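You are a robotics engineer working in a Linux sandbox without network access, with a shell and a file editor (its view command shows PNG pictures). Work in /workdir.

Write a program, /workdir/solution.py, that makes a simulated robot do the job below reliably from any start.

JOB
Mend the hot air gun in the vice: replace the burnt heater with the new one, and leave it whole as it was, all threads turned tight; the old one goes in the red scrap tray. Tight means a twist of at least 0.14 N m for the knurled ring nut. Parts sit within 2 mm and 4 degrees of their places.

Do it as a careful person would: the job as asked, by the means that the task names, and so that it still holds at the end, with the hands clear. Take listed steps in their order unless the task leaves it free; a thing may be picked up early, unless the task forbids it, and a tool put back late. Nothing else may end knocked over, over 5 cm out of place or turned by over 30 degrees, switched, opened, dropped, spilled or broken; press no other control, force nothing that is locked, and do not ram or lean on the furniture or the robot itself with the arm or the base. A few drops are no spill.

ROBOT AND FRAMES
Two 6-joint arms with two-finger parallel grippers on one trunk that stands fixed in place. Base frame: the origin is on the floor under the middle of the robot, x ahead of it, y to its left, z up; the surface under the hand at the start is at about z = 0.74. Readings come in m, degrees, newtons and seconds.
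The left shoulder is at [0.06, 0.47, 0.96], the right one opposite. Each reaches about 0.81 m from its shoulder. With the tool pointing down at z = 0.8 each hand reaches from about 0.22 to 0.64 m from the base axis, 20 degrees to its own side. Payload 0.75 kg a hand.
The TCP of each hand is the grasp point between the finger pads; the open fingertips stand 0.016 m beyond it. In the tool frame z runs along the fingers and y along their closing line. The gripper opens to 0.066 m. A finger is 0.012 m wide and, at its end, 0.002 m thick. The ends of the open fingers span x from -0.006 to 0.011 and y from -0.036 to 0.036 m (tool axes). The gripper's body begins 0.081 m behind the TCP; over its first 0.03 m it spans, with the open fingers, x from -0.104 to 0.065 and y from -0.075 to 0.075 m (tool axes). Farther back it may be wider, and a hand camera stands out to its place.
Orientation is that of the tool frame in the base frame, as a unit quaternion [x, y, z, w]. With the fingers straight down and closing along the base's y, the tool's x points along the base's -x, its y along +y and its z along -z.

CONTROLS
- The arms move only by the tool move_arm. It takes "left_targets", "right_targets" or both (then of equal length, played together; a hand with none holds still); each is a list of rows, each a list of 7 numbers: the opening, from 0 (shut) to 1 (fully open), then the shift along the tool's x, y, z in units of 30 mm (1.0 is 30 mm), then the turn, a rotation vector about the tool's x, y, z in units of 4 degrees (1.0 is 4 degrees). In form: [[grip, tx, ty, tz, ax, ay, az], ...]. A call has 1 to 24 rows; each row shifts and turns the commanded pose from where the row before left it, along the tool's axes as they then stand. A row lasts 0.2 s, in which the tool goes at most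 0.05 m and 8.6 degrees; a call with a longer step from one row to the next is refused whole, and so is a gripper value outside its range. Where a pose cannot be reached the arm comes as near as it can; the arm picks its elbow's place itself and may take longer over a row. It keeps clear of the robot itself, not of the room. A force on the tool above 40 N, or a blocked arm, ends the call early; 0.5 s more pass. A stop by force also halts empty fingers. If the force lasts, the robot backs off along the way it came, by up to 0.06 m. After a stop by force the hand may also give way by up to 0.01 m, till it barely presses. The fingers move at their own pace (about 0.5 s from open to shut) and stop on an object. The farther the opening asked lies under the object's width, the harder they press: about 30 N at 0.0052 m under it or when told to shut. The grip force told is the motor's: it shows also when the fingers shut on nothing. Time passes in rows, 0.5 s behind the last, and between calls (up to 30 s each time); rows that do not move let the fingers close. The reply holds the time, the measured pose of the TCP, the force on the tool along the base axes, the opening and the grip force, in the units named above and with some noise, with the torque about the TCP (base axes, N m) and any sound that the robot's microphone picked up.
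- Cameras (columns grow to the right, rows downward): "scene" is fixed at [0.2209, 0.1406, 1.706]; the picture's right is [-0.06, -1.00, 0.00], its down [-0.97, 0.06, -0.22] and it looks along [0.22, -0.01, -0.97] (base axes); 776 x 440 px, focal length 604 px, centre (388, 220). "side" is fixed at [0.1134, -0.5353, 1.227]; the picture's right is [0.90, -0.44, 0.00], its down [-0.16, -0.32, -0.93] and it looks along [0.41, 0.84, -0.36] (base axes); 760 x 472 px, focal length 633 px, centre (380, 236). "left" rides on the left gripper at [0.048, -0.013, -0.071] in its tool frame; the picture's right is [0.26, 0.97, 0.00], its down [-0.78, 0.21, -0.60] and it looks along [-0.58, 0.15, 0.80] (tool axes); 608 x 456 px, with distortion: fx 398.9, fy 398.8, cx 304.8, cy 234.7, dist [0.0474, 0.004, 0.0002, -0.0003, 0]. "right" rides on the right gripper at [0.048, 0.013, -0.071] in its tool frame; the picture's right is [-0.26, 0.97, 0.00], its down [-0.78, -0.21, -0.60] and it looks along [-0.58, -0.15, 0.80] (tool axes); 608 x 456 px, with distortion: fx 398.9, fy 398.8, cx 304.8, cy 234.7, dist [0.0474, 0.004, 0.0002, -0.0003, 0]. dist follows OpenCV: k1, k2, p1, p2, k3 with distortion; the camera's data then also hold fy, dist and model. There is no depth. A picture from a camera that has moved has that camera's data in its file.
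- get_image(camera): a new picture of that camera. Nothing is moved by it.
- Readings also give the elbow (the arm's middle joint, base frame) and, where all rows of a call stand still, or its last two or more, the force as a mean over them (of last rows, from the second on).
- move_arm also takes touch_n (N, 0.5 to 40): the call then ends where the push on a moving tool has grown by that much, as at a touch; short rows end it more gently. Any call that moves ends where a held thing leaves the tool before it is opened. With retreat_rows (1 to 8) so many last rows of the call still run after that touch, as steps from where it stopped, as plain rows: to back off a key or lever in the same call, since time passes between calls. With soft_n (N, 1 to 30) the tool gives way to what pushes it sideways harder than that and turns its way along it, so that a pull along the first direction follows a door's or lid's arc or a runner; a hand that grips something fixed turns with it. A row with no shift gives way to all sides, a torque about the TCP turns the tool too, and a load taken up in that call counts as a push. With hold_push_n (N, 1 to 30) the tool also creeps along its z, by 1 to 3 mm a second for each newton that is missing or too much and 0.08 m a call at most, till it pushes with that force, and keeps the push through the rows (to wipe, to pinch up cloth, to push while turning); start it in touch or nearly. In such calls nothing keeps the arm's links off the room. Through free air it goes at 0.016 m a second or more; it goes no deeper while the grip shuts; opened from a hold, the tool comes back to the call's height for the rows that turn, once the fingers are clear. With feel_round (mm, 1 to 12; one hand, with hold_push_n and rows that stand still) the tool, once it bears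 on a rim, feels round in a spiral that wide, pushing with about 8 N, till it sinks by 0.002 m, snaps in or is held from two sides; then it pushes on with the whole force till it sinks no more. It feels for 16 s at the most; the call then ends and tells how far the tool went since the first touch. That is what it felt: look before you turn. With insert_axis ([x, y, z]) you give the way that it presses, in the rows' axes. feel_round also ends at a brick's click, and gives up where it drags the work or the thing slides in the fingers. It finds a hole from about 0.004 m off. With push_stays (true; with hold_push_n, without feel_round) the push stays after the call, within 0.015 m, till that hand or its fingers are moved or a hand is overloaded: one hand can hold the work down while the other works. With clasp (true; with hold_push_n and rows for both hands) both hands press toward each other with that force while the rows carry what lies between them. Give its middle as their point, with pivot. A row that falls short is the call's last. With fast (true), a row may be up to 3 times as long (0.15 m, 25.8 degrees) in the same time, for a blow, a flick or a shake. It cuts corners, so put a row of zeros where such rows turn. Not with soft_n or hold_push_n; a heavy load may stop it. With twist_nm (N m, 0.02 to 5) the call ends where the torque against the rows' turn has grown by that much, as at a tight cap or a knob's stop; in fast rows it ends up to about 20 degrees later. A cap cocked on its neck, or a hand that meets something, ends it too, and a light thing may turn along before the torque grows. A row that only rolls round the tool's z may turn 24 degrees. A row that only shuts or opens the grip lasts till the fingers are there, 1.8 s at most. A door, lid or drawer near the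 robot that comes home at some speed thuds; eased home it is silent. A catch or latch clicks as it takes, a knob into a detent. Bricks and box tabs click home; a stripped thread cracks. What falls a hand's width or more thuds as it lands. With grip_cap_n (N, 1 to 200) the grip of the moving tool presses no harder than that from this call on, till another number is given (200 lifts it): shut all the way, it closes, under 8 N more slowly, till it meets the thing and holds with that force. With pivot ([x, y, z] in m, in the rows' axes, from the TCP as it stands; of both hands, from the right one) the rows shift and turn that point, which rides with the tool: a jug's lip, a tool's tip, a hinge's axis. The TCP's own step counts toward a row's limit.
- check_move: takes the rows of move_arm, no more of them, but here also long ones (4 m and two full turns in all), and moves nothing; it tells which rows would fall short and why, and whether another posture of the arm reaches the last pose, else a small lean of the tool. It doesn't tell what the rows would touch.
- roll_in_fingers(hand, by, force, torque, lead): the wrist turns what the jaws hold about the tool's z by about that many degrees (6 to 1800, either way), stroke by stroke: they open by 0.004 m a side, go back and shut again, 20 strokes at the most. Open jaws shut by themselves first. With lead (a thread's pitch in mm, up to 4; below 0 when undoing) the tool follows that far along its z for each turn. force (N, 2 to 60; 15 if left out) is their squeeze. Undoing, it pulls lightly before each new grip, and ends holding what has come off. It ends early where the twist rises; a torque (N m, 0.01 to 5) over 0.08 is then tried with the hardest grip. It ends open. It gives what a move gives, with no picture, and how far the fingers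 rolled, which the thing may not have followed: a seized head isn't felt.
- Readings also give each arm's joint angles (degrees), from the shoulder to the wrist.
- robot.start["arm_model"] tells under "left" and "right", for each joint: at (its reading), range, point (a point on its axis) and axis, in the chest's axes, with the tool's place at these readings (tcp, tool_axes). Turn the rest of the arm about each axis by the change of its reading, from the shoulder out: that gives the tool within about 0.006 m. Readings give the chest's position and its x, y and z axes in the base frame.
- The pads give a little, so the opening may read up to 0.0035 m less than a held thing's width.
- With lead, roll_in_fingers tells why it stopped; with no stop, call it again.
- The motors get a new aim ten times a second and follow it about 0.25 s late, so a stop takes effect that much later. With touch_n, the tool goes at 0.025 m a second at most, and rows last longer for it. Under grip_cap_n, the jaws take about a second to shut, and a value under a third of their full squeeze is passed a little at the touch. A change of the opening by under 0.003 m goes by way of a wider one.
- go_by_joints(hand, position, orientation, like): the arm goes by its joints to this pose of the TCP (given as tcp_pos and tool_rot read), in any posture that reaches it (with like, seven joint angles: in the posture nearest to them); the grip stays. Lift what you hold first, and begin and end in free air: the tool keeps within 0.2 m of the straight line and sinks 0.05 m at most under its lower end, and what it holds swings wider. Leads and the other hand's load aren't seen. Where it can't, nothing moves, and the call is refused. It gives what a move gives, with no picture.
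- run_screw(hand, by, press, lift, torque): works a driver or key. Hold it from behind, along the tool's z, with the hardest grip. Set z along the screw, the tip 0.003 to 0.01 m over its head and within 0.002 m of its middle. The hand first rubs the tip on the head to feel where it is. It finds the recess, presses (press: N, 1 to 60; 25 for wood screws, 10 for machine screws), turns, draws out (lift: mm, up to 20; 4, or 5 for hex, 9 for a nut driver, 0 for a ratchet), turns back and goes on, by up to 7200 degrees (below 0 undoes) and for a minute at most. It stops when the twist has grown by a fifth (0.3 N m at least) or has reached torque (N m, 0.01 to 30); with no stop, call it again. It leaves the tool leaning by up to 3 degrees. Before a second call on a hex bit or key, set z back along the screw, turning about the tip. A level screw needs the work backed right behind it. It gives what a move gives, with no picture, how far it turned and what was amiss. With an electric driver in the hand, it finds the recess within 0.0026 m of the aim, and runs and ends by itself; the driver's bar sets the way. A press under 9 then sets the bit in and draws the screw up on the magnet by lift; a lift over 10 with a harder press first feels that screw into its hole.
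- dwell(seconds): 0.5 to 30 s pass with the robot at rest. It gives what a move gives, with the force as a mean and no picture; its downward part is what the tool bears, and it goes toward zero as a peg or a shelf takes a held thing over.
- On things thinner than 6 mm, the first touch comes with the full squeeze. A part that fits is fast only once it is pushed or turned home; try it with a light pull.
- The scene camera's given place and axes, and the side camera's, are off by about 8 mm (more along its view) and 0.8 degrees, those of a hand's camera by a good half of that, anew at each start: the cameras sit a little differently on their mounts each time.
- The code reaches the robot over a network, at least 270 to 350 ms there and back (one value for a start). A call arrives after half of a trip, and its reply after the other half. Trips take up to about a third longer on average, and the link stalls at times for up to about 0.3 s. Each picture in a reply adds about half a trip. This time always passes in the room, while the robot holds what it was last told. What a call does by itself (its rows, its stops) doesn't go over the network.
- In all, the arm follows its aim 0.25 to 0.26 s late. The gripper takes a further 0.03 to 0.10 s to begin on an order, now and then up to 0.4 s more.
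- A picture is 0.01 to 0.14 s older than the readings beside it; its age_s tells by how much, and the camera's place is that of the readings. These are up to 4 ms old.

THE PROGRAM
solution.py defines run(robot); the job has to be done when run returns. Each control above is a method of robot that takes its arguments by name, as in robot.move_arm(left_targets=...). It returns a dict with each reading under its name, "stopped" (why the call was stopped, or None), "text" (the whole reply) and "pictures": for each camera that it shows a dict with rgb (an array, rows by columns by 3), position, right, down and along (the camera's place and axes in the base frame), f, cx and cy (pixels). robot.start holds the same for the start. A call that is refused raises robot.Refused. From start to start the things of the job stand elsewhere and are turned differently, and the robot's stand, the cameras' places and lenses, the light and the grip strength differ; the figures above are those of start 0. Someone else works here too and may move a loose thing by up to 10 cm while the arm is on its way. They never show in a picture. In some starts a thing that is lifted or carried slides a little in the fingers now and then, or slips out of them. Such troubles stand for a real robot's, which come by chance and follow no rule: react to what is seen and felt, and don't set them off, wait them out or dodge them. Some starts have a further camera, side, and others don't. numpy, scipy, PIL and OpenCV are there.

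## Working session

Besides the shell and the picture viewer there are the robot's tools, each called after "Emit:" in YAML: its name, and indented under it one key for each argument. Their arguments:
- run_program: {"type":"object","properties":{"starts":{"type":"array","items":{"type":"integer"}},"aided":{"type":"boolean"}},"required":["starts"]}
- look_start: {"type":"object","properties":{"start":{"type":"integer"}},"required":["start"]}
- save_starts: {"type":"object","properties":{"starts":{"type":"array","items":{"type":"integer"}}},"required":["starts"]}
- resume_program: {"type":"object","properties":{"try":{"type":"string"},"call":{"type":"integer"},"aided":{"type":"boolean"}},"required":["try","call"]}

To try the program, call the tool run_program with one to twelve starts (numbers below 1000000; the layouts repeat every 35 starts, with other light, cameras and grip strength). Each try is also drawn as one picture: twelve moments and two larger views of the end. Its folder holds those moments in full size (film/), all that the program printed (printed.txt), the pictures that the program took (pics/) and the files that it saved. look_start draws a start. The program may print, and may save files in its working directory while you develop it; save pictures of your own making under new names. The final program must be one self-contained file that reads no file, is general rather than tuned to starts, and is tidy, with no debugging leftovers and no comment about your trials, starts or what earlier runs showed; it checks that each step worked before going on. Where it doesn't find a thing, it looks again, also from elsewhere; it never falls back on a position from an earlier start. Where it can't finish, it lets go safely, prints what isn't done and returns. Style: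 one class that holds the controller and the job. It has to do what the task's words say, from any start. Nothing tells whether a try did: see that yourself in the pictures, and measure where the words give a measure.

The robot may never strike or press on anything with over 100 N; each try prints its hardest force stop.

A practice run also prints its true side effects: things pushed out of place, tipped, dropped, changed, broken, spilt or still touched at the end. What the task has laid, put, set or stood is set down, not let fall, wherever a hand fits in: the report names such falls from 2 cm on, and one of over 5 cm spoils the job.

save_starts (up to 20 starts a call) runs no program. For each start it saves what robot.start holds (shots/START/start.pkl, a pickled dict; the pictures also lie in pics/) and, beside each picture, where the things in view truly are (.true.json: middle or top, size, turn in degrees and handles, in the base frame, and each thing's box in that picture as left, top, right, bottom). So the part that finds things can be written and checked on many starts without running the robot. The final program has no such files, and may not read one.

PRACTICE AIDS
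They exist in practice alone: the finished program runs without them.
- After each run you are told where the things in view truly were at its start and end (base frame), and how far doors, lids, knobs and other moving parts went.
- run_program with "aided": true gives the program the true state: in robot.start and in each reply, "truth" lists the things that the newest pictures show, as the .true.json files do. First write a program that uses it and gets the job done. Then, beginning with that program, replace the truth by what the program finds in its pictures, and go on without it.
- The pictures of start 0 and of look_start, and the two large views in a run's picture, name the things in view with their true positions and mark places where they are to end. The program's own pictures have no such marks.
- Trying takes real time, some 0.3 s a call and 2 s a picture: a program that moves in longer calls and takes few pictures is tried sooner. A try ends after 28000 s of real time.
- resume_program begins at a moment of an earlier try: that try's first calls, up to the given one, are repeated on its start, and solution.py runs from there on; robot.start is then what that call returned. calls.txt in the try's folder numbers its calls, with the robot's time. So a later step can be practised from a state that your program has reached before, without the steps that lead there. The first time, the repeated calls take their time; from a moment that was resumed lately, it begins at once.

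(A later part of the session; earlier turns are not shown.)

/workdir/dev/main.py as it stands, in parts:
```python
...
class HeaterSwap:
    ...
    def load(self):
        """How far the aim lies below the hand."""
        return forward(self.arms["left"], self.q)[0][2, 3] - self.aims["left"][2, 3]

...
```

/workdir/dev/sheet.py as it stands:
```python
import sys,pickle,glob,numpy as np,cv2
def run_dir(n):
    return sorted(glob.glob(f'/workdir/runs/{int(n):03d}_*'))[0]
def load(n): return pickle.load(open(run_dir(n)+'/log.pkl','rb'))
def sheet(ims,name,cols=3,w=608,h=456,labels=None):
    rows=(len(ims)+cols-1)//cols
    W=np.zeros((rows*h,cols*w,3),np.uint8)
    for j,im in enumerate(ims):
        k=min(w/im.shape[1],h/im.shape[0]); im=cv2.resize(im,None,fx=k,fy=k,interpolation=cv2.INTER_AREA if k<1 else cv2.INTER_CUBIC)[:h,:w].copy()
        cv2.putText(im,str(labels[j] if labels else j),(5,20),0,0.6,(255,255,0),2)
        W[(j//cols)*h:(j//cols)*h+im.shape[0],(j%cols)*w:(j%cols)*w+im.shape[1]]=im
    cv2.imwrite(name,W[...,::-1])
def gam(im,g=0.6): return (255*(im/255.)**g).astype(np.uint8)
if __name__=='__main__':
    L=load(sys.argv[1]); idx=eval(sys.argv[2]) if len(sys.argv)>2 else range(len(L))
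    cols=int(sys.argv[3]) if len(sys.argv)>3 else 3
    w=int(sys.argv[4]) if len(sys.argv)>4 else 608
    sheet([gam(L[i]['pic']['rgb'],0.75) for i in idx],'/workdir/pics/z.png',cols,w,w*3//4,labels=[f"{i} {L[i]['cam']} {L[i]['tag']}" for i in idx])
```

```bash
cd /workdir; cat src/50_class.py src/60_estimate.py src/61_see.py
```

```text
# ---------------------------------------------------------------- the job

SLOTS = ["joints", "hand", "left", "scene", "vice", "tray", "stand", "tube", "nut", "old", "new", *FINGERS]
TITLES = {"vice": "vice", "tray": "scrap tray", "stand": "heater stand", "tube": "heater tube",
          "old": "burnt heater", "new": "new heater"}

WORK_AREA = ((0.22, 0.64), (-0.22, 0.52))
MOUNT = np.array([0.0481, -0.0128, -0.0709])
PAD, FINGERTIP = np.array([0.002, 0, 0.002]), np.array([(-0.001, 0, 0.016), (0.009, 0, 0.016)])
FRICTION = np.radians([[0.17, 3.9, 0.45, 0.25, 0.45, 0.2], [0.17, 0.5, 0.55, 0.25, 0.25, 0.2]])
CREEP = 0.8 * MM
ROW = np.repeat([0.03, 4 * DEG], 3)
FAINT, CLEAR, SHARP = 0.4, 0.5, 0.69

# Heights over the table, and sizes, in metres.
HEATER_SEAT, TUBE_SEAT, NUT_SEAT, NUT_FREE, STAND_SEAT = 0.099, 0.108, 0.1025, 0.1072, 0.0086
NUT_HEIGHT, PITCH = 0.0143, 0.0015
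THREAD = 360 * (NUT_FREE - NUT_SEAT) / PITCH
SEATS = {"tube": {"vice": TUBE_SEAT}, "old": {"vice": HEATER_SEAT}, "new": {"vice": HEATER_SEAT, "stand": STAND_SEAT}}
GRIP_HEIGHT = {"tube": 0.048, "old": 0.052, "new": 0.052}
WIDTH = {"tube": 0.021, "old": 0.0163, "new": 0.0163}
LYING_PLAY = 0.006
TIGHT = 0.38
# Offsets to try where a part does not go in: away from the camera and sideways (mm), and a twist (degrees).
DITHERS = [(0, 0, 0), (0, 0, 0), (-0.9, 0, 0), (0.9, 0, 0), (0, 0.8, 0), (0, -0.8, 0), (-1.8, 0, 0), (1.8, 0, 0),
           (0, 0, 6), (0, 0, -6), (0, 0, 12), (0, 0, -12)]


class HeaterSwap:
    """Controller and job. All poses live in one tree with a common covariance that pictures correct."""

    def __init__(self, robot):
        self.robot = robot
        self.state = robot.start
        self.arms = {side: make_arm(robot.start, side) for side in ("left", "right")}
        self.aims = {side: arm.tool for side, arm in self.arms.items()}
        self.opening, self.trim = 1.0, np.zeros(3)
        self.q = self.last_seen_from = self.joints()
        self.held = self.lost = self.spot = self.first_scene = None
        self.thread, self.undone = "stuck", 0
        self.surveyed = self.scrapped = self.snapped = False

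        tool, eye = self.arms["left"].tool, make_view(robot.start["pictures"]["left"]).told
        self.mount = pose(MOUNT, tool[:3, :3].T @ eye[:3, :3])
        self.bias = eye[:3, 3] - apply(tool, MOUNT)
        self.things, self.offsets = {}, np.zeros(6)
        self.doubt = np.zeros((6 * len(SLOTS),) * 2)
        self.define("hand", "joints", np.eye(4), 1.5, 0.2)
        self.define("left", "hand", self.mount, (4, 4, 7), 0.5)
        self.define("scene", None, make_view(robot.start["pictures"]["scene"]).told, (6, 6, 12), 0.7)
        # Each joint may be off by degrees, but together they leave the TCP within millimetres over the table.
        rates = forward(self.arms["left"], self.solve(pose((0.45, 0.15, 0.85), facing(-40))))[1][:3] / (7 * MM)
        self.doubt[:6, :6] = np.linalg.inv(np.diag(np.radians([2, 2, 2, 4, 4, 4]) ** -2) + rates.T @ rates)
    # ------------------------------------------------------------ knowing where things are

    @staticmethod
    def slot(name):
        return slice(6 * SLOTS.index(name), 6 * SLOTS.index(name) + 6)

    def define(self, name, parent, T, millimetres, degrees):
        """Sets a thing's pose in its parent's frame and, along its own axes, how unsure that is."""
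        self.things[name] = Record(parent=parent, pose=T)
        self.doubt[self.slot(name)] = self.doubt[:, self.slot(name)] = 0
        self.loosen(name, millimetres, degrees)

    def loosen(self, name, millimetres, degrees, frame=np.eye(4)):
        """Adds doubt about a thing's pose, along and about the axes of a frame on it."""
        R = frame[:3, :3]
        spread = np.block([[R, np.cross(frame[:3, 3], R.T).T], [0 * R, R]])
        spread *= np.r_[np.ones(3) * millimetres * MM, np.ones(3) * degrees * DEG]
        self.doubt[self.slot(name), self.slot(name)] += spread @ spread.T

    def family(self, name):
        """The thing and all that sits on it."""
        return [name] + [member for child, thing in self.things.items() if thing.parent == name and child in BALLS
                         for member in self.family(child)]

    def root(self, name):
        parent = self.things[name].parent
        return name if parent is None else self.root(parent)

    def on_gun(self, name):
        return name in self.things and self.things[name].parent == "vice"

    def where(self, name, change=None):
        """True pose in the base frame, if need be after a change of all estimates."""
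        if name is None:
            return np.eye(4)
        if name == "joints":
            return forward(self.arms["left"], self.q + self.offsets + (0 if change is None else change[:6]))[0]
        thing = self.things[name]
        T = thing.pose if change is None else thing.pose @ step(change[self.slot(name)])
        return self.where(thing.parent, change) @ T

    def accept(self, fit):
        for name, thing in self.things.items():
            thing.pose = thing.pose @ step(fit.change[self.slot(name)])
        self.offsets = self.offsets + fit.change[:6]
        self.doubt = fit.doubt

    def in_view(self, view, name, change=None):
        return inv(self.where(view.camera, change)) @ self.where(name, change)

    def solids(self, view, fingers=True, change=None):
        """All that may hide something in a picture, with its pose in the camera's frame."""
        shapes = {name: SHAPES[name] for name in self.things if name in BALLS}
        if fingers and view.camera == "left":
            shapes.update(FINGER_SHADOWS)
        return [(shape, self.in_view(view, name, change)) for name, shape in shapes.items()]

    def outlines(self, view, names, change=None, spacing=4.0):
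        """The edge points that each named thing should show."""
        scene = self.solids(view, not FINGERS.keys() & names, change)
        marks = {name: edge_points(view, SHAPES[name], self.in_view(view, name, change), scene, spacing)
                 for name in names}
        return {name: points for name, points in marks.items() if len(points.at) >= 5}

    def fit(self, view, names, farthest=130):
        """The change of all poses that best lays the named things on the picture's edges, with its score."""
        marks = self.outlines(view, names, spacing=5.0)
        if sum(len(points.at) for points in marks.values()) < 15:
            return Record(score=0.0, scores={})
        values, vectors = np.linalg.eigh(self.doubt)
        root = vectors[:, values > 1e-12] * np.sqrt(values[values > 1e-12])
        poses = {name: self.in_view(view, name) for name in names}
        gains = {name: 1e3 * np.array([unstep(inv(T) @ self.in_view(view, name, column / 1e3)) for column in root.T]).T
                 for name, T in poses.items()}
        pixels, normals = map(np.concatenate, zip(*(edge_normals(view, marks[name], poses[name]) for name in marks)))
        rates = np.stack([np.vstack([edge_rates(view, marks[name], poses[name], way) @ gains[name] for name in marks])
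                          for way in np.eye(2)], 1)
        starts = likely_starts(view, pixels, normals, rates, farthest)
        return max((self.refine(view, names, root, gains, start) for start in starts), key=lambda fit: fit.score)

    def refine(self, view, names, root, gains, start):
        """Draws the outlines onto nearby edges, ever more narrowly; start counts in standard deviations."""
        u = start
        for i, width in enumerate((5, 4, 3, 2.2, 1.6, 1.2, 1, 1, 1)):
            if i in (0, 3, 7):
                marks = self.outlines(view, names, root @ u)
            normal, pull, weights = np.eye(len(u)), -u, {}
            for name, points in marks.items():
                T = self.in_view(view, name, root @ u)
                pixels, normals = edge_normals(view, points, T)
                offsets, weights[name] = choose_edges(*edge_offers(view, pixels, normals, int(2.5 * width + 1)), width)
                rates = edge_rates(view, points, T, normals) @ gains[name]
                weighted = rates.T * weights[name] / (2 * (1 + width) ** 2)
                normal, pull = normal + weighted @ rates, pull + weighted @ offsets
            u = u + np.linalg.solve(normal, pull)
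        every = np.concatenate([np.zeros(8), *weights.values()])
        return Record(change=root @ u, doubt=root @ np.linalg.solve(normal, root.T), strain=u @ u,
                      score=every.mean() - 0.002 * u @ u, count=len(every) - 8,
                      scores={name: w.sum() / (len(w) + 4) for name, w in weights.items()})

    def at_height(self, view, pixel, height):
        """The point that a pixel shows, if it lies so high over the table."""
        eye = self.where(view.camera)
        ray = eye[:3, :3] @ rays(view, pixel)
        return eye[:3, 3] + ray * (TABLE + height - eye[2, 3]) / ray[2]

    def candidates(self, view, name, area):
        """Poses on the table at which a thing's outline matches the picture, best first."""
        eye = self.where(view.camera)
        shape = join(SHAPES["tube"], SHAPES["nut"]) if name == "tube" else SHAPES[name]
        tile = 0.12 * (eye[2, 3] - TABLE)
        xs, ys = (np.linspace(low + tile / 2, high - tile / 2, int((high - low) / tile) + 1) for low, high in area)
        found = []
        for x, y, stance in product(xs, ys, STANCES[name]):
            T = inv(eye) @ moved(stance, (x, y, TABLE))
            origin = project(view, T[:3, 3])
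            if not ((origin > 0) & (origin < view.size)).all():
                continue
            marks = edge_points(view, shape, T, [(shape, T)], 5.0)
            if len(marks.at) < 15:
                continue
            reach = 0.7 * tile * view.f[0] / T[2, 3]
            for shift, score in best_shifts(view.maps, *edge_normals(view, marks, T), reach, 2):
                found.append((score, pose(self.at_height(view, origin + shift, stance[2, 3]), stance[:3, :3])))
        chosen = []
        for _, T in sorted(found, key=lambda entry: -entry[0]):
            ends = [apply(T, along(0, 0.06)) - apply(other, along(0, 0.06)) for other in chosen]
            if len(chosen) < 10 and all(np.linalg.norm(apart, axis=1).max() > 0.015 for apart in ends):
                chosen.append(T)
        return chosen
    def picture(self, camera="left"):
        reply = self.robot.get_image(camera=camera)
        self.listen(reply)
        view = make_view(reply["pictures"][camera], camera)
        if camera == "left":
            self.q = self.joints(T=moved(view.told, -self.bias) @ inv(self.mount))
            way = np.linalg.norm((self.q - self.last_seen_from) * [1, 1, 1, 1, 1, 0.1])
            self.doubt[:6, :6] += np.diag(min(0.025 + 0.3 * way, 0.5) * np.radians([1, 1, 1, 3, 3, 3])) ** 2
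            self.last_seen_from = self.q
            for name, side in FINGERS.items():
                self.define(name, "hand", pose([0, side * self.gap() / 2, 0]), 0.15, 0.05)
        return view

    def see(self, view, *names):
        """Corrects the poses if the picture shows the named things about where they are expected."""
        fit = self.fit(view, names)
        if fit.score >= CLEAR:
            self.accept(fit)
        return fit.score >= CLEAR

    def slips(self, view):
        """The poses that best suit the picture, of those that the held thing takes by sliding and swivelling."""
        T, options = self.things[self.held].pose, []
        eye = inv(self.things["left"].pose)
        for slide, swivel in product(range(-15 if self.gripped() else -54, 7, 3), range(-15, 16, 3)):
            slipped = pose(PAD, turn("y", swivel)) @ pose(-PAD) @ T @ pose((0, 0, slide * MM))
            shape, seen = SHAPES[self.held], eye @ slipped
            marks = edge_points(view, shape, seen, [(shape, seen)])
            if len(marks.at) > 15:
                options.append((best_shifts(view.maps, *edge_normals(view, marks, seen), 10, 1)[0][1], slipped))
        return [slipped for _, slipped in sorted(options, key=lambda option: -option[0])[:5]]

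    def follow(self, view, name):
        """Like see, for a thing with all on it that may have slid in the fingers or been pushed along the table."""
        twist = np.sqrt(self.doubt[self.slot(name), self.slot(name)][5, 5]) / DEG
        if name == self.held == "new" and twist < 3:
            self.loosen(name, 0, (0, 0, 1.5))
        names, thing, doubt = self.family(name), self.things[name], self.doubt.copy()
        start, others = thing.pose, []
        options = [(self.fit(view, names), start, 0.03)]
        if name == self.held:
            self.loosen(name, (2, 0.2, 2), (0.5, 3, 0.5), inv(start) @ pose(PAD))
            self.loosen(name, 0, (0, 0, 8))
            others = [start] + (self.slips(view) if options[0][0].score < SHARP else [])
        elif name != "vice":
            self.loosen(name, (10, 10, 0), (0, 0, 8), pose(rotation=start[:3, :3].T))
            others = [start]
        for thing.pose in others:
            options.append((self.fit(view, names), thing.pose, 0 if thing.pose is start else -0.01))
        best, chosen, _ = max(options, key=lambda option: option[0].score + option[2])
        seen = best.score >= (FAINT if name == "vice" else CLEAR)
        thing.pose, self.doubt = chosen if seen else start, doubt
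        if seen:
            self.accept(best)
        return seen

    def find_twist(self, view, name, twists):
        """Tells by which of these angles a nearly symmetric thing is turned about its axis."""
        thing, options = self.things[name], []
        for thing.pose in [thing.pose @ pose(rotation=turn("z", twist)) for twist in twists]:
            options.append((self.fit(view, [name]).score, thing.pose))
        thing.pose = max(options, key=lambda option: option[0])[1]
        self.see(view, name)

    def colours(self, view, name, points, change=None):
        """The colours seen at points (mm) of a thing."""
        pixels = project(view, apply(self.in_view(view, name, change), np.array(points) * MM))
        x, y = np.clip(np.round(pixels), 0, view.size - 1).astype(int).T
        return view.rgb[y, x] + 1

    def tray_cover(self, view):
        """The share of the tray's visible floor that is not red."""
        floor = np.array(grid(range(-42, 43, 3), range(-57, 58, 3), 6))
        shown = ~hidden(apply(self.in_view(view, "tray"), floor * MM), self.solids(view))
        red, green, _ = self.colours(view, "tray", floor[shown]).T
        return np.mean(red / green < 0.7 * np.median(red / green)) if shown.any() else 0.0

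    def suppose(self, name, parent, T):
        """Sets a rough pose for a thing in a seat or on the table."""
        leans = 8 if lies(T) else 4 if name == "tube" else 0.1
        spreads = ((1, 1, 4), 2) if parent else ((30, 30, 5 if lies(T) else 0.3), (leans, leans, 6))
        self.define(name, parent, T, 0, (0, 0, 20 * lies(T)))
        self.loosen(name, *spreads, pose((0, 0, 0.035 * lies(T)), T[:3, :3].T))
        if name == "tube":
            self.define("nut", "tube", np.eye(4), (0.7, 0.7, 6 if lies(T) else 1.5), 1 if parent else 6)

    def search(self, view, name, area):
        """Looks for a thing in its seats and all over an area of the table, and sets its pose if it shows."""
        things, doubt = dict(self.things), self.doubt.copy()
        best = Record(score=0.6 if name in SEATS else CLEAR, things=None)
        *probes, suits = COLOURS[name]
        places = [(parent, pose((0, 0, height))) for parent, height in SEATS.get(name, {}).items()]
        for parent, T in places + [(None, T) for T in self.candidates(view, name, area)]:
            self.suppose(name, parent, T)
            fit = self.fit(view, self.family(name), farthest=4 if parent is None else 40)
            if fit.score > best.score and fit.count > 50:
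                if parent or suits(*(np.median(self.colours(view, name, points, fit.change), 0) for points in probes)):
                    best, best.things = fit, dict(self.things)
        self.things, self.doubt = best.things or things, doubt
        if best.things:
            self.accept(best)
        return best.things is not None

    def changes(self, view, near):
        """Places in the work area at which the scene differs from its first picture, the nearest first."""
        differs = np.linalg.norm(view.tones - self.first_scene, axis=2) > 11
        patches = cv2.morphologyEx(differs.astype(np.uint8), cv2.MORPH_OPEN, np.ones((5, 5)))
        spots = [self.at_height(view, pixel, 0.015) for pixel in cv2.connectedComponentsWithStats(patches)[3][1:]]
        inside = [spot for spot in spots if all(low < at < high for at, (low, high) in zip(spot, WORK_AREA))]
        return sorted(inside, key=lambda spot: np.linalg.norm(spot - near))[:4]
```

```bash
cd /workdir; cat src/80_find.py; cat runs/038_start227/printed.txt | head -30; head -12 runs/038_start227/calls.txt | cut -c1-250; ls runs/038_start227/pics | head -20
```

```text
    # ------------------------------------------------------------ finding the things

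    def vantage(self, point, distance, swing=0):
        """A clear hand pose from which its camera sees the point between the fingers, from that far or more."""
        for share, farther in product((1, 0.7, 0.4, 0), np.arange(0, 0.2, 0.02)):
            R = facing(self.outward(point) + share * np.clip(wrap(swing), -160, 160))
            eye = apply(self.mount, (distance + farther) * unit(np.array([0.05, -0.1, 1])))
            T = pose(point - R @ eye, R)
            if (share * swing == 0 or self.reachable(T, 15)) and self.clearance([self.drawn_in(T)]) > 0.02:
                break
        return self.drawn_in(T)

    def overview(self):
        self.travel(pose((0.3, 0.47, 1.0), facing(0)))
        return self.picture("scene")

    def look_at(self, point, distance, swing=0):
        self.travel(self.vantage(point, distance, swing))
        return self.picture()

    def outlooks(self, name, near):
        """Pictures to search, each with its area: about a place, where the scene has changed, and all over."""
        def about(spot, reach):
            return [(at - reach, at + reach) for at in spot[:2]]

        if near is not None:
            near = np.array([*near[:2], TABLE + 0.04])
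            yield self.look_at(near, 0.3), about(near, 0.06)
        scene = self.overview()
        if name not in SEATS:
            yield scene, WORK_AREA if near is None else about(near, 0.13)
        for swing, spot in product((0, 70, -70), () if near is None else self.changes(scene, near)):
            yield self.look_at(spot, 0.22, swing), about(spot, 0.025)
        for y in (0.15, -0.03, 0.33):
            yield self.look_at(np.array([0.44, y, TABLE]), 0.42), WORK_AREA

    def discover(self, name, near=None):
        for view, area in self.outlooks(name, near):
            if self.surveyed:
                self.follow(view, "vice")
            if self.search(view, name, area):
                return
        raise RuntimeError(f"the {TITLES[name]} was not found")

    def locate(self, name):
        """Looks from near by at a thing, a lying one from its foot end, and around for it if it is not there."""
        for _ in range(3):
            T = self.where(self.root(name))
            point = self.where(name)[:3, 3] + 0.03 * T[:3, 2]
            view = self.look_at(point, *((0.15, bearing(T[:3, 2]) - self.outward(point)) if lies(T) else (0.22, 0)))
            if self.follow(view, self.root(name)):
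                if name == "new" and lies(T):
                    self.loosen(name, 0, (0, 0, 10))
                    self.find_twist(view, name, range(0, 180, 15))
                return
            self.discover(self.root(name), point)
        raise RuntimeError(f"the {TITLES[name]} was not found")

    def confirm(self, name):
        """Takes a new look at a thing, with what it stands on."""
        if not any(self.follow(self.picture(), self.root(name)) for _ in range(2)):
            raise RuntimeError(f"the {TITLES[name]} is not where it was")

    def survey(self):
        """Finds the things, and learns from them and the fingers how the hand and its camera truly stand."""
        self.drive(self.solve(pose((0.27, -0.35, 1.05), facing(0)), "right"), side="right")
        scene = self.overview()
        self.first_scene = scene.tones
        for name in ("vice", "stand", "tray"):
            if not self.search(scene, name, WORK_AREA):
                self.discover(name)
        self.define("tube", "vice", pose((0, 0, TUBE_SEAT)), 0.4, 0.3)
        self.define("nut", "vice", pose((0, 0, NUT_SEAT)), (0.3, 0.3, 0.7), 0.3)
        self.define("new", "stand", pose((0, 0, STAND_SEAT)), 0.4, (0.5, 0.5, 2))
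        self.travel(self.vantage(apply(self.where("vice"), (0, 0, 0.05)), 0.3))
        for gap in (0.014, 0.035, 0.066):
            self.set_gap(gap)
            self.see(self.picture(), *FINGERS)
        for distance, enough in ((0.3, 0.66), (0.33, 0.64), (0.25, 0.6), (0.38, 0.55)):
            fit = self.fit(self.look_at(apply(self.where("vice"), (0, 0, 0.05)), distance), self.family("vice"))
            if fit.score > enough:
                self.accept(fit)
                break
            if fit.score > FAINT:
                self.accept(Record(change=fit.change, doubt=self.doubt))
        view = self.look_at(apply(self.where("vice"), (0, 0, 0.07)), 0.18)
        self.surveyed = self.see(view, *self.family("vice"))
        self.find_twist(view, "vice", (0, 180))
no entry
Trouble: the scrap tray is not where it was.
Trouble: the scrap tray is not where it was.
Trouble: the scrap tray was not found.
Trouble: the scrap tray was not found.
Not done: the burnt heater is not in the scrap tray, the new heater is not fitted, the ring nut is not tight.
1 4.7 s move_arm
2 8.4 s move_arm
3 8.7 s get_image
4 20.1 s move_arm
5 20.5 s get_image
6 27.0 s move_arm
7 28.4 s move_arm
8 28.8 s get_image
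9 30.7 s move_arm
10 30.9 s get_image
11 32.5 s move_arm
12 32.8 s get_image
000_left.json
000_left.png
000_right.json
000_right.png
000_scene.json
000_scene.png
000_side.json
000_side.png
004_scene.json
004_scene.png
007_scene.json
007_scene.png
011_left.json
011_left.png
013_left.json
013_left.png
016_left.json
016_left.png
018_left.json
018_left.png
```

View /workdir/runs/038_start227/film.png

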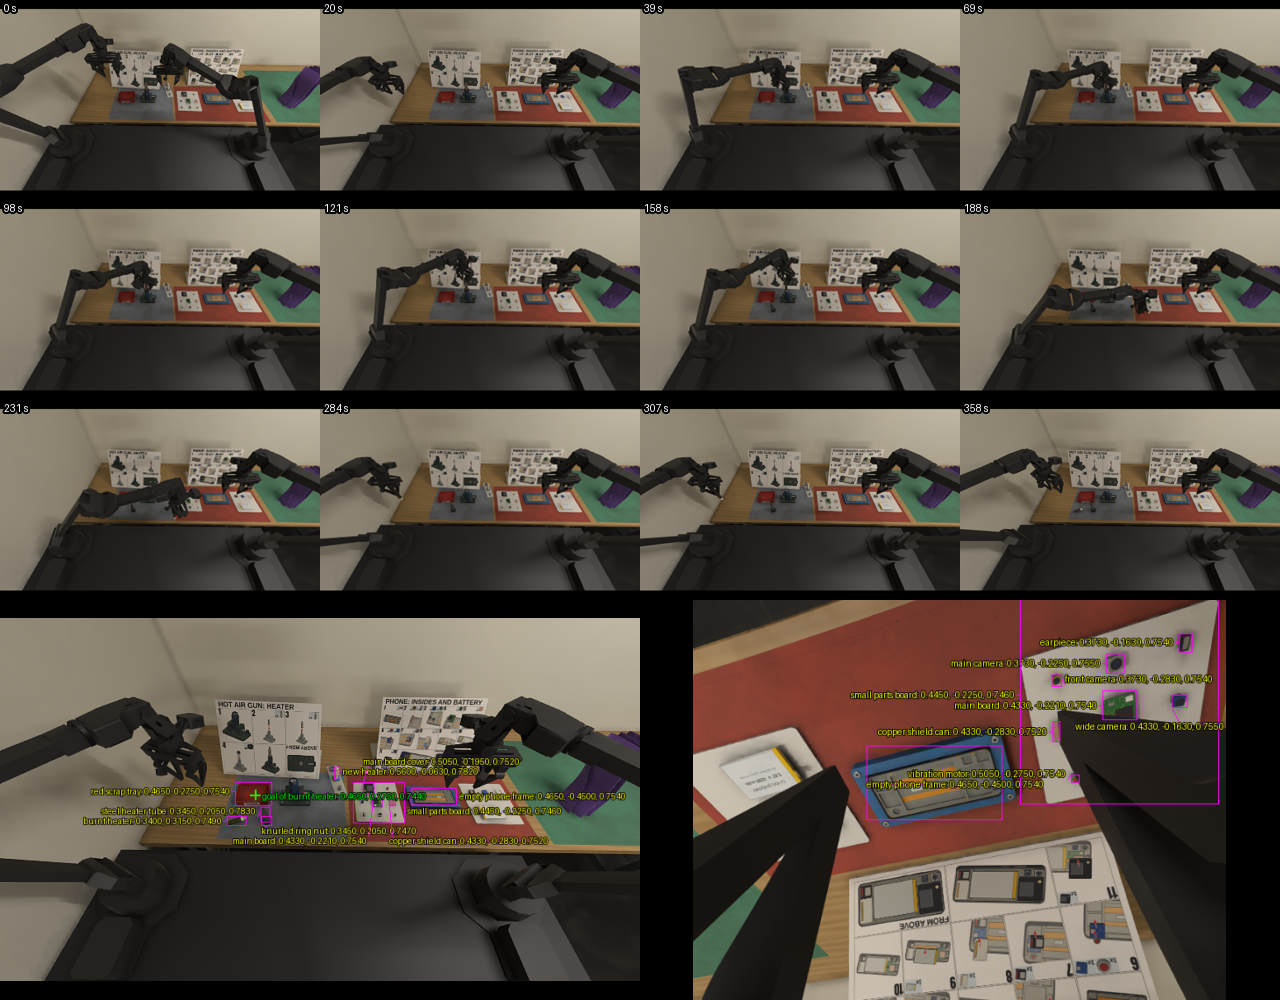

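```bash
cd /workdir; cat runs/038_start227/pics/000_scene.json; echo; cat runs/038_start227/pics/004_scene.json; echo;  cat runs/038_start227/pics/000_side.json; echo; cat start0/pics/000_scene.json; ls shots | tr '\n' ' '; cat /tmp/reg.py; cat dev/off.py
```

```text
{"position": [-0.1261, 0.0011, 1.4905], "right": [0.0136, -0.9999, 0.0], "down": [-0.7936, -0.0108, -0.6084], "along": [0.6083, 0.0083, -0.7937], "f": 278.2, "cx": 388.0, "cy": 220.0, "age_s": 0.019}
{"position": [-0.1261, 0.0011, 1.4905], "right": [0.0138, -0.9999, 0.0], "down": [-0.7936, -0.0109, -0.6084], "along": [0.6083, 0.0084, -0.7937], "f": 278.2, "cx": 388.0, "cy": 220.0, "age_s": 0.042}
{"position": [0.6131, -0.874, 1.3856], "right": [0.9774, 0.2112, 0.0], "down": [0.0872, -0.4038, -0.9107], "along": [-0.1923, 0.8901, -0.4131], "f": 648.4, "cx": 380.0, "cy": 236.0, "age_s": 0.019}
{"position": [0.2209, 0.1406, 1.706], "right": [-0.0631, -0.998, 0.0], "down": [-0.973, 0.0615, -0.2226], "along": [0.2222, -0.0141, -0.9749], "f": 604.4, "cx": 388.0, "cy": 220.0, "age_s": 0.116}0 1 10 11 12 13 14 15 16 17 18 19 2 20 21 22 23 24 25 26 27 28 29 3 30 31 32 33 34 4 5 6 7 8 9 import sys; sys.path.insert(0,'/workdir/dev')
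from off import *
import json
from multiprocessing import Pool
def f(a):
    run=a
    out=[]
    n=min(int(x.split('/')[-1][:-4]) for x in glob.glob(f'{run}/v/*.pkl'))
    snap,raw,cam=pickle.load(open(f'{run}/v/{n}.pkl','rb'))
    J=HeaterSwap.__new__(HeaterSwap); J.__dict__.update(snap); v=make_view(raw,cam)
    for name in('vice','stand','tray'):
        acc=[]; J.accept=lambda fit:(acc.append(fit),HeaterSwap.accept(J,fit))
        t0=time.time(); ok=J.search(v,name,WORK_AREA); t=J.truth.get(TN.get(name))
        e=np.linalg.norm(J.where(name)[:2,3]-t['centre'][:2])*1000 if ok and t else -1
        out.append(f"{name} {acc[0].score if ok else 0:.2f} e{e:.0f}")
    return run.split('/')[-1],out
runs=[r for r in sorted(glob.glob('/workdir/runs/02[3-7]_*')) if glob.glob(r+'/v/*.pkl') and os.path.exists(r+'/ck_0.pkl')]
with Pool(2) as p:
    for r,o in p.map(f,runs): print(r,*o)
# offline helpers
import sys,glob,pickle; sys.path.insert(0,'/workdir/dev')
from debug import *
from sheet import sheet
def state(run,n):
    d=sorted(glob.glob(f'/workdir/runs/{run}*'))[0]
    snap,raw,cam=pickle.load(open(f'{d}/v/{n}.pkl','rb'))
    J=HeaterSwap.__new__(HeaterSwap); J.__dict__.update(snap); J.raw=raw
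    return J,make_view(raw,cam)
def zoom(J,view,names,box=None,k=3,change=None,g=0.7,dots=True):
    x0,y0,x1,y1=box or (0,0,*view.size)
    im=(255*(J.raw['rgb'][y0:y1,x0:x1]/255.)**g).astype(np.uint8); im=cv2.resize(im,None,fx=k,fy=k,interpolation=cv2.INTER_CUBIC)
    if dots:
      for n,m in J.outlines(view,names,change,spacing=5).items():
        px,nn=edge_normals(view,m,J.in_view(view,n,change)); d,w=choose_edges(*edge_offers(view,px,nn,3),1.2)
        for p,ww in zip((px-[x0,y0]+.5)*k-.5,w): cv2.circle(im,tuple(np.round(p).astype(int)),1,(0,255,0) if ww>.4 else (255,0,255),-1)
    return im
def show(ims,cols=None):
    h=max(i.shape[0] for i in ims); w=max(i.shape[1] for i in ims); sheet(ims,'/workdir/pics/z.png',cols or len(ims),w,h)
def plot(x,y,c=None,title='',w=360,h=260,xl=None,yl=None,line=False):
    im=np.full((h,w,3),255,np.uint8); x=np.asarray(x,float); y=np.asarray(y,float)
    xl=xl or (x.min(),x.max()+1e-9); yl=yl or (y.min(),y.max()+1e-9)
    X=lambda v:int(35+(v-xl[0])/(xl[1]-xl[0])*(w-45)); Y=lambda v:int(h-18-(v-yl[0])/(yl[1]-yl[0])*(h-40))
    for lim,ax in((xl,0),(yl,1)):
        s=10**np.floor(np.log10((lim[1]-lim[0])/3)); s*=[k for k in(1,2,5,10) if (lim[1]-lim[0])/(s*k)<8][0]
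        for v in np.arange(np.ceil(lim[0]/s),np.floor(lim[1]/s)+1)*s:
            col=(120,)*3 if abs(v)<1e-9 else (220,)*3
            if ax==0: cv2.line(im,(X(v),20),(X(v),h-18),col); cv2.putText(im,f'{v:g}',(X(v)-8,h-4),0,.35,(0,0,0))
            else: cv2.line(im,(35,Y(v)),(w-10,Y(v)),col); cv2.putText(im,f'{v:g}',(0,Y(v)+4),0,.35,(0,0,0))
    c=np.arange(len(x)) if c is None else np.asarray(c,float); cs=cv2.applyColorMap(((c-c.min())/(np.ptp(c)+1e-9)*255).astype(np.uint8),cv2.COLORMAP_JET)[:,0,::-1]
    for i,(a,b,k) in enumerate(zip(x,y,cs)):
        cv2.circle(im,(X(a),Y(b)),2,tuple(map(int,k)),-1)
        if line and i: cv2.line(im,(X(x[i-1]),Y(y[i-1])),(X(a),Y(b)),(150,150,150))
    cv2.putText(im,title,(60,14),0,.45,(0,0,0)); return im
def replay(run,ns,act):
    """Carries the estimates through the saved pictures ns; act(J,view,n) does the looking."""
    J=None
    for n in ns:
        K,v=state(run,n)
        if J is not None:
            way=np.linalg.norm((K.q-J.q)*[1,1,1,1,1,0.1]); J.doubt[:6,:6]+=np.diag(min(0.025+0.3*way,0.5)*np.radians([1,1,1,3,3,3]))**2
            for k in('q','state','truth','raw'): setattr(J,k,getattr(K,k))
            for k in('finger a','finger b'): J.things[k]=K.things[k]
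        else: J=K
        act(J,v,n)
    return J
```

View /workdir/runs/038_start227/pics/004_scene.png

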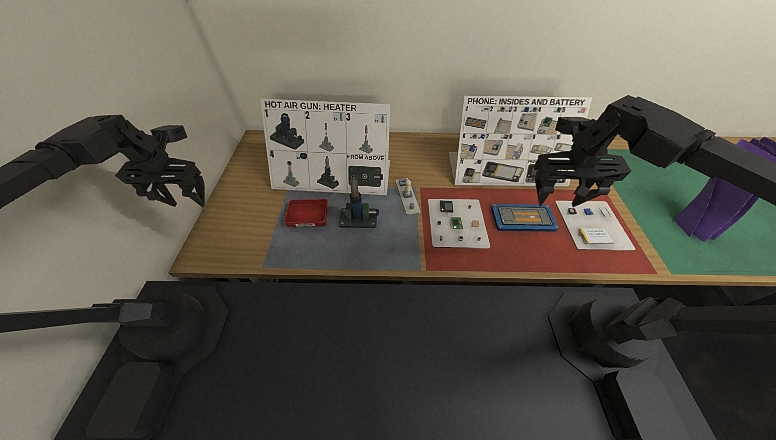

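Emit:
save_starts:
  starts: [220,221,222,223,224,225,226,227,228,229,230,231,232,233,234,235,236,237,238,239]

```text
shots/220: start.pkl, pics/000_scene.true.json, pics/000_right.true.json, pics/000_left.true.json, pics/000_side.true.json
shots/221: start.pkl, pics/000_scene.true.json, pics/000_right.true.json, pics/000_left.true.json, pics/000_side.true.json
shots/222: start.pkl, pics/000_scene.true.json, pics/000_right.true.json, pics/000_left.true.json, pics/000_side.true.json
shots/223: start.pkl, pics/000_scene.true.json, pics/000_right.true.json, pics/000_left.true.json, pics/000_side.true.json
shots/224: start.pkl, pics/000_scene.true.json, pics/000_right.true.json, pics/000_left.true.json, pics/000_side.true.json
shots/225: start.pkl, pics/000_scene.true.json, pics/000_right.true.json, pics/000_left.true.json, pics/000_side.true.json
shots/226: start.pkl, pics/000_scene.true.json, pics/000_right.true.json, pics/000_left.true.json, pics/000_side.true.json
shots/227: start.pkl, pics/000_scene.true.json, pics/000_right.true.json, pics/000_left.true.json, pics/000_side.true.json
shots/228: start.pkl, pics/000_scene.true.json, pics/000_right.true.json, pics/000_left.true.json, pics/000_side.true.json
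shots/229: start.pkl, pics/000_scene.true.json, pics/000_right.true.json, pics/000_left.true.json, pics/000_side.true.json
shots/230: start.pkl, pics/000_scene.true.json, pics/000_right.true.json, pics/000_left.true.json, pics/000_side.true.json
shots/231: start.pkl, pics/000_scene.true.json, pics/000_right.true.json, pics/000_left.true.json, pics/000_side.true.json
shots/232: start.pkl, pics/000_scene.true.json, pics/000_right.true.json, pics/000_left.true.json, pics/000_side.true.json
shots/233: start.pkl, pics/000_scene.true.json, pics/000_right.true.json, pics/000_left.true.json, pics/000_side.true.json
shots/234: start.pkl, pics/000_scene.true.json, pics/000_right.true.json, pics/000_left.true.json, pics/000_side.true.json
shots/235: start.pkl, pics/000_scene.true.json, pics/000_right.true.json, pics/000_left.true.json, pics/000_side.true.json
shots/236: start.pkl, pics/000_scene.true.json, pics/000_right.true.json, pics/000_left.true.json, pics/000_side.true.json
shots/237: start.pkl, pics/000_scene.true.json, pics/000_right.true.json, pics/000_left.true.json, pics/000_side.true.json
shots/238: start.pkl, pics/000_scene.true.json, pics/000_right.true.json, pics/000_left.true.json, pics/000_side.true.json
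shots/239: start.pkl, pics/000_scene.true.json, pics/000_right.true.json, pics/000_left.true.json, pics/000_side.true.json
```

Emit:
save_starts:
  starts: [3000,3001,3002,3003,3004,3005,3006,3007,3008,3009,3010,3011,3012,3013,3014,3015,3016,3017,3018,3019]

```text
shots/3000: start.pkl, pics/000_scene.true.json, pics/000_right.true.json, pics/000_left.true.json, pics/000_side.true.json
shots/3001: start.pkl, pics/000_scene.true.json, pics/000_right.true.json, pics/000_left.true.json, pics/000_side.true.json
shots/3002: start.pkl, pics/000_scene.true.json, pics/000_right.true.json, pics/000_left.true.json, pics/000_side.true.json
shots/3003: start.pkl, pics/000_scene.true.json, pics/000_right.true.json, pics/000_left.true.json, pics/000_side.true.json
shots/3004: start.pkl, pics/000_scene.true.json, pics/000_right.true.json, pics/000_left.true.json, pics/000_side.true.json
shots/3005: start.pkl, pics/000_scene.true.json, pics/000_right.true.json, pics/000_left.true.json, pics/000_side.true.json
shots/3006: start.pkl, pics/000_scene.true.json, pics/000_right.true.json, pics/000_left.true.json, pics/000_side.true.json
shots/3007: start.pkl, pics/000_scene.true.json, pics/000_right.true.json, pics/000_left.true.json, pics/000_side.true.json
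shots/3008: start.pkl, pics/000_scene.true.json, pics/000_right.true.json, pics/000_left.true.json, pics/000_side.true.json
shots/3009: start.pkl, pics/000_scene.true.json, pics/000_right.true.json, pics/000_left.true.json, pics/000_side.true.json
shots/3010: start.pkl, pics/000_scene.true.json, pics/000_right.true.json, pics/000_left.true.json, pics/000_side.true.json
shots/3011: start.pkl, pics/000_scene.true.json, pics/000_right.true.json, pics/000_left.true.json, pics/000_side.true.json
shots/3012: start.pkl, pics/000_scene.true.json, pics/000_right.true.json, pics/000_left.true.json, pics/000_side.true.json
shots/3013: start.pkl, pics/000_scene.true.json, pics/000_right.true.json, pics/000_left.true.json, pics/000_side.true.json
shots/3014: start.pkl, pics/000_scene.true.json, pics/000_right.true.json, pics/000_left.true.json, pics/000_side.true.json
shots/3015: start.pkl, pics/000_scene.true.json, pics/000_right.true.json, pics/000_left.true.json, pics/000_side.true.json
shots/3016: start.pkl, pics/000_scene.true.json, pics/000_right.true.json, pics/000_left.true.json, pics/000_side.true.json
shots/3017: start.pkl, pics/000_scene.true.json, pics/000_right.true.json, pics/000_left.true.json, pics/000_side.true.json
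shots/3018: start.pkl, pics/000_scene.true.json, pics/000_right.true.json, pics/000_left.true.json, pics/000_side.true.json
shots/3019: start.pkl, pics/000_scene.true.json, pics/000_right.true.json, pics/000_left.true.json, pics/000_side.true.json
```

```bash
cd /workdir; cat > /tmp/var.py <<'E'
import pickle,glob,numpy as np,os
base=None
for d in sorted(glob.glob('shots/*'),key=lambda d:int(d.split('/')[1])):
    s=pickle.load(open(d+'/start.pkl','rb')); n=int(d.split('/')[1])
    if base is None: base=set(s)
    p=s['pictures']; c=p['scene']
    print(n,n%35,np.round(c['position'],2),round(c['f']),c['rgb'].shape[:2],'L',round(p['left']['f']),p['left']['rgb'].shape[:2],'side' in p,set(s)^base or '',np.round(s['chest position'],2) if 'chest position' in s else '')
E
python3 /tmp/var.py
```

```text
0 0 [0.22 0.14 1.71] 604 (440, 776) L 399 (456, 608) True  [-0.    0.    0.96]
1 1 [0.23 0.04 1.74] 604 (440, 776) L 399 (456, 608) True  [ 0.   -0.    0.96]
2 2 [0.12 0.27 1.7 ] 604 (440, 776) L 399 (456, 608) True  [-0.    0.    0.96]
3 3 [ 0.21 -0.06  1.66] 533 (440, 776) L 399 (456, 608) True  [0.   0.   0.96]
4 4 [0.05 0.11 1.7 ] 604 (440, 776) L 399 (456, 608) True  [-0.   -0.    0.96]
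5 5 [0.22 0.23 1.7 ] 604 (440, 776) L 399 (456, 608) True  [-0.   -0.    0.96]
6 6 [0.56 0.1  1.7 ] 526 (440, 776) L 399 (456, 608) True  [-0.    0.    0.96]
7 7 [0.18 0.07 1.74] 604 (440, 776) L 399 (456, 608) True  [-0.   -0.    0.96]
8 8 [0.2  0.22 1.75] 604 (440, 776) L 399 (456, 608) True  [ 0.   -0.    0.96]
9 9 [ 0.16 -0.13  1.72] 589 (440, 776) L 399 (456, 608) True  [0.   0.   0.96]
10 10 [ 0.21 -0.04  1.69] 598 (440, 776) L 399 (456, 608) True  [ 0.   -0.    0.96]
11 11 [ 0.22 -0.08  1.68] 579 (440, 776) L 399 (456, 608) True  [0.   0.   0.96]
12 12 [0.21 0.07 1.78] 473 (440, 776) L 399 (456, 608) True  [0.   0.   0.96]
13 13 [0.19 0.07 1.74] 604 (440, 776) L 399 (456, 608) True  [-0.    0.    0.96]
14 14 [0.16 0.09 1.66] 590 (440, 776) L 399 (456, 608) True  [-0.   -0.    0.96]
15 15 [0.36 0.21 1.7 ] 497 (440, 776) L 399 (456, 608) True  [0.   0.   0.96]
16 16 [0.52 0.15 1.79] 539 (440, 776) L 399 (456, 608) True  [-0.   -0.    0.96]
17 17 [0.35 0.31 2.08] 604 (440, 776) L 399 (456, 608) True  [0.   0.   0.96]
18 18 [0.09 0.16 1.67] 604 (440, 776) L 399 (456, 608) True  [-0.    0.    0.96]
19 19 [0.24 0.15 1.73] 586 (440, 776) L 399 (456, 608) True  [-0.    0.    0.96]
20 20 [0.13 0.11 1.68] 604 (440, 776) L 399 (456, 608) True  [-0.    0.    0.96]
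21 21 [0.13 0.24 1.71] 604 (440, 776) L 399 (456, 608) True  [ 0.   -0.    0.96]
22 22 [0.1  0.24 1.68] 604 (440, 776) L 399 (456, 608) True  [ 0.   -0.    0.96]
23 23 [ 0.39 -0.12  1.69] 604 (440, 776) L 399 (456, 608) True  [-0.   -0.    0.96]
24 24 [ 0.27 -0.01  1.74] 483 (440, 776) L 399 (456, 608) True  [-0.    0.    0.96]
25 25 [0.27 0.06 1.72] 535 (440, 776) L 399 (456, 608) True  [ 0.   -0.    0.96]
26 26 [0.02 0.09 2.04] 604 (440, 776) L 399 (456, 608) True  [-0.    0.    0.96]
27 27 [0.23 0.24 1.68] 604 (440, 776) L 399 (456, 608) True  [-0.   -0.    0.96]
28 28 [ 0.2  -0.13  1.73] 511 (440, 776) L 399 (456, 608) True  [0.   0.   0.96]
29 29 [-0.05  0.08  2.01] 604 (440, 776) L 399 (456, 608) True  [ 0.   -0.    0.96]
30 30 [0.22 0.03 1.71] 604 (440, 776) L 399 (456, 608) True  [ 0.   -0.    0.96]
31 31 [0.12 0.06 2.03] 604 (440, 776) L 399 (456, 608) True  [-0.    0.    0.96]
32 32 [0.19 0.17 1.7 ] 574 (440, 776) L 399 (456, 608) True  [0.   0.   0.96]
33 33 [0.1  0.07 1.73] 524 (440, 776) L 399 (456, 608) True  [ 0.   -0.    0.96]
34 34 [0.23 0.04 1.71] 489 (440, 776) L 399 (456, 608) True  [ 0.   -0.    0.96]
220 10 [0.13 0.   1.7 ] 508 (440, 776) L 399 (456, 608) True  [-0.    0.    0.96]
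221 11 [0.16 0.08 1.67] 604 (440, 776) L 399 (456, 608) True  [-0.   -0.    0.96]
222 12 [ 0.06 -0.04  1.73] 551 (440, 776) L 399 (456, 608) True  [-0.   -0.    0.96]
223 13 [0.38 0.24 1.76] 604 (440, 776) L 399 (456, 608) True  [ 0.   -0.    0.96]
224 14 [0.11 0.02 2.01] 604 (440, 776) L 399 (456, 608) True  [ 0.   -0.    0.96]
225 15 [0.53 0.37 1.67] 604 (440, 776) L 399 (456, 608) True  [ 0.   -0.    0.96]
226 16 [ 0.24 -0.06  1.76] 480 (440, 776) L 399 (456, 608) True  [-0.   -0.    0.96]
227 17 [-0.13  0.    1.49] 278 (440, 776) L 399 (456, 608) True {'head pan, tilt'} [-0.   -0.    0.96]
228 18 [0.07 0.21 1.67] 604 (440, 776) L 399 (456, 608) True  [-0.   -0.    0.96]
229 19 [0.1  0.05 1.7 ] 539 (440, 776) L 399 (456, 608) True  [-0.    0.    0.96]
230 20 [0.38 0.27 1.7 ] 604 (440, 776) L 399 (456, 608) True  [ 0.   -0.    0.96]
231 21 [0.21 0.21 1.74] 598 (440, 776) L 399 (456, 608) True  [ 0.   -0.    0.96]
232 22 [0.16 0.23 1.7 ] 604 (440, 776) L 399 (456, 608) True  [ 0.   -0.    0.96]
233 23 [0.21 0.13 1.71] 502 (440, 776) L 399 (456, 608) True  [-0.   -0.    0.96]
234 24 [ 0.28 -0.01  1.74] 505 (440, 776) L 399 (456, 608) True  [ 0.   -0.    0.96]
235 25 [0.21 0.04 1.7 ] 548 (440, 776) L 399 (456, 608) True  [ 0.   -0.    0.96]
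236 26 [0.35 0.11 1.76] 494 (440, 776) L 399 (456, 608) True  [-0.   -0.    0.96]
237 27 [ 0.21 -0.04  1.66] 535 (440, 776) L 399 (456, 608) True  [-0.    0.    0.96]
238 28 [ 0.26 -0.19  1.72] 509 (440, 776) L 399 (456, 608) True  [-0.   -0.    0.96]
239 29 [0.06 0.23 1.67] 604 (440, 776) L 399 (456, 608) True  [0.   0.   0.96]
3000 25 [0.23 0.16 1.71] 584 (440, 776) L 399 (456, 608) True  [0.   0.   0.96]
3001 26 [0.51 0.31 1.77] 435 (440, 776) L 399 (456, 608) True  [-0.    0.    0.96]
3002 27 [0.22 0.23 1.68] 527 (440, 776) L 399 (456, 608) True  [-0.   -0.    0.96]
3003 28 [ 0.25 -0.15  1.74] 491 (440, 776) L 399 (456, 608) True  [ 0.   -0.    0.96]
3004 29 [0.03 0.27 1.66] 604 (440, 776) L 399 (456, 608) True  [ 0.   -0.    0.96]
3005 30 [0.14 0.1  1.69] 604 (440, 776) L 399 (456, 608) True  [ 0.   -0.    0.96]
3006 31 [ 0.42 -0.15  1.67] 604 (440, 776) L 399 (456, 608) True  [0.   0.   0.96]
3007 32 [0.32 0.16 1.72] 604 (440, 776) L 399 (456, 608) True  [0.   0.   0.96]
3008 33 [0.   0.09 2.05] 604 (440, 776) L 399 (456, 608) True  [-0.   -0.    0.96]
3009 34 [ 0.2  -0.05  1.69] 552 (440, 776) L 399 (456, 608) True  [-0.    0.    0.96]
3010 0 [0.17 0.09 1.69] 586 (440, 776) L 399 (456, 608) True  [-0.    0.    0.96]
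3011 1 [0.26 0.   1.74] 604 (440, 776) L 399 (456, 608) True  [ 0.   -0.    0.96]
3012 2 [0.17 0.16 1.72] 604 (440, 776) L 399 (456, 608) True  [-0.    0.    0.96]
3013 3 [0.32 0.   1.69] 532 (440, 776) L 399 (456, 608) True  [ 0.   -0.    0.96]
3014 4 [0.13 0.28 1.71] 532 (440, 776) L 399 (456, 608) True  [ 0.   -0.    0.96]
3015 5 [0.17 0.12 1.69] 579 (440, 776) L 399 (456, 608) True  [-0.    0.    0.96]
3016 6 [0.1  0.   1.66] 516 (440, 776) L 399 (456, 608) True  [-0.   -0.    0.96]
3017 7 [ 0.35 -0.11  1.73] 604 (440, 776) L 399 (456, 608) True  [-0.    0.    0.96]
3018 8 [0.16 0.07 1.73] 534 (440, 776) L 399 (456, 608) True  [ 0.   -0.    0.96]
3019 9 [0.03 0.21 2.07] 604 (440, 776) L 399 (456, 608) True  [0.   0.   0.96]
```

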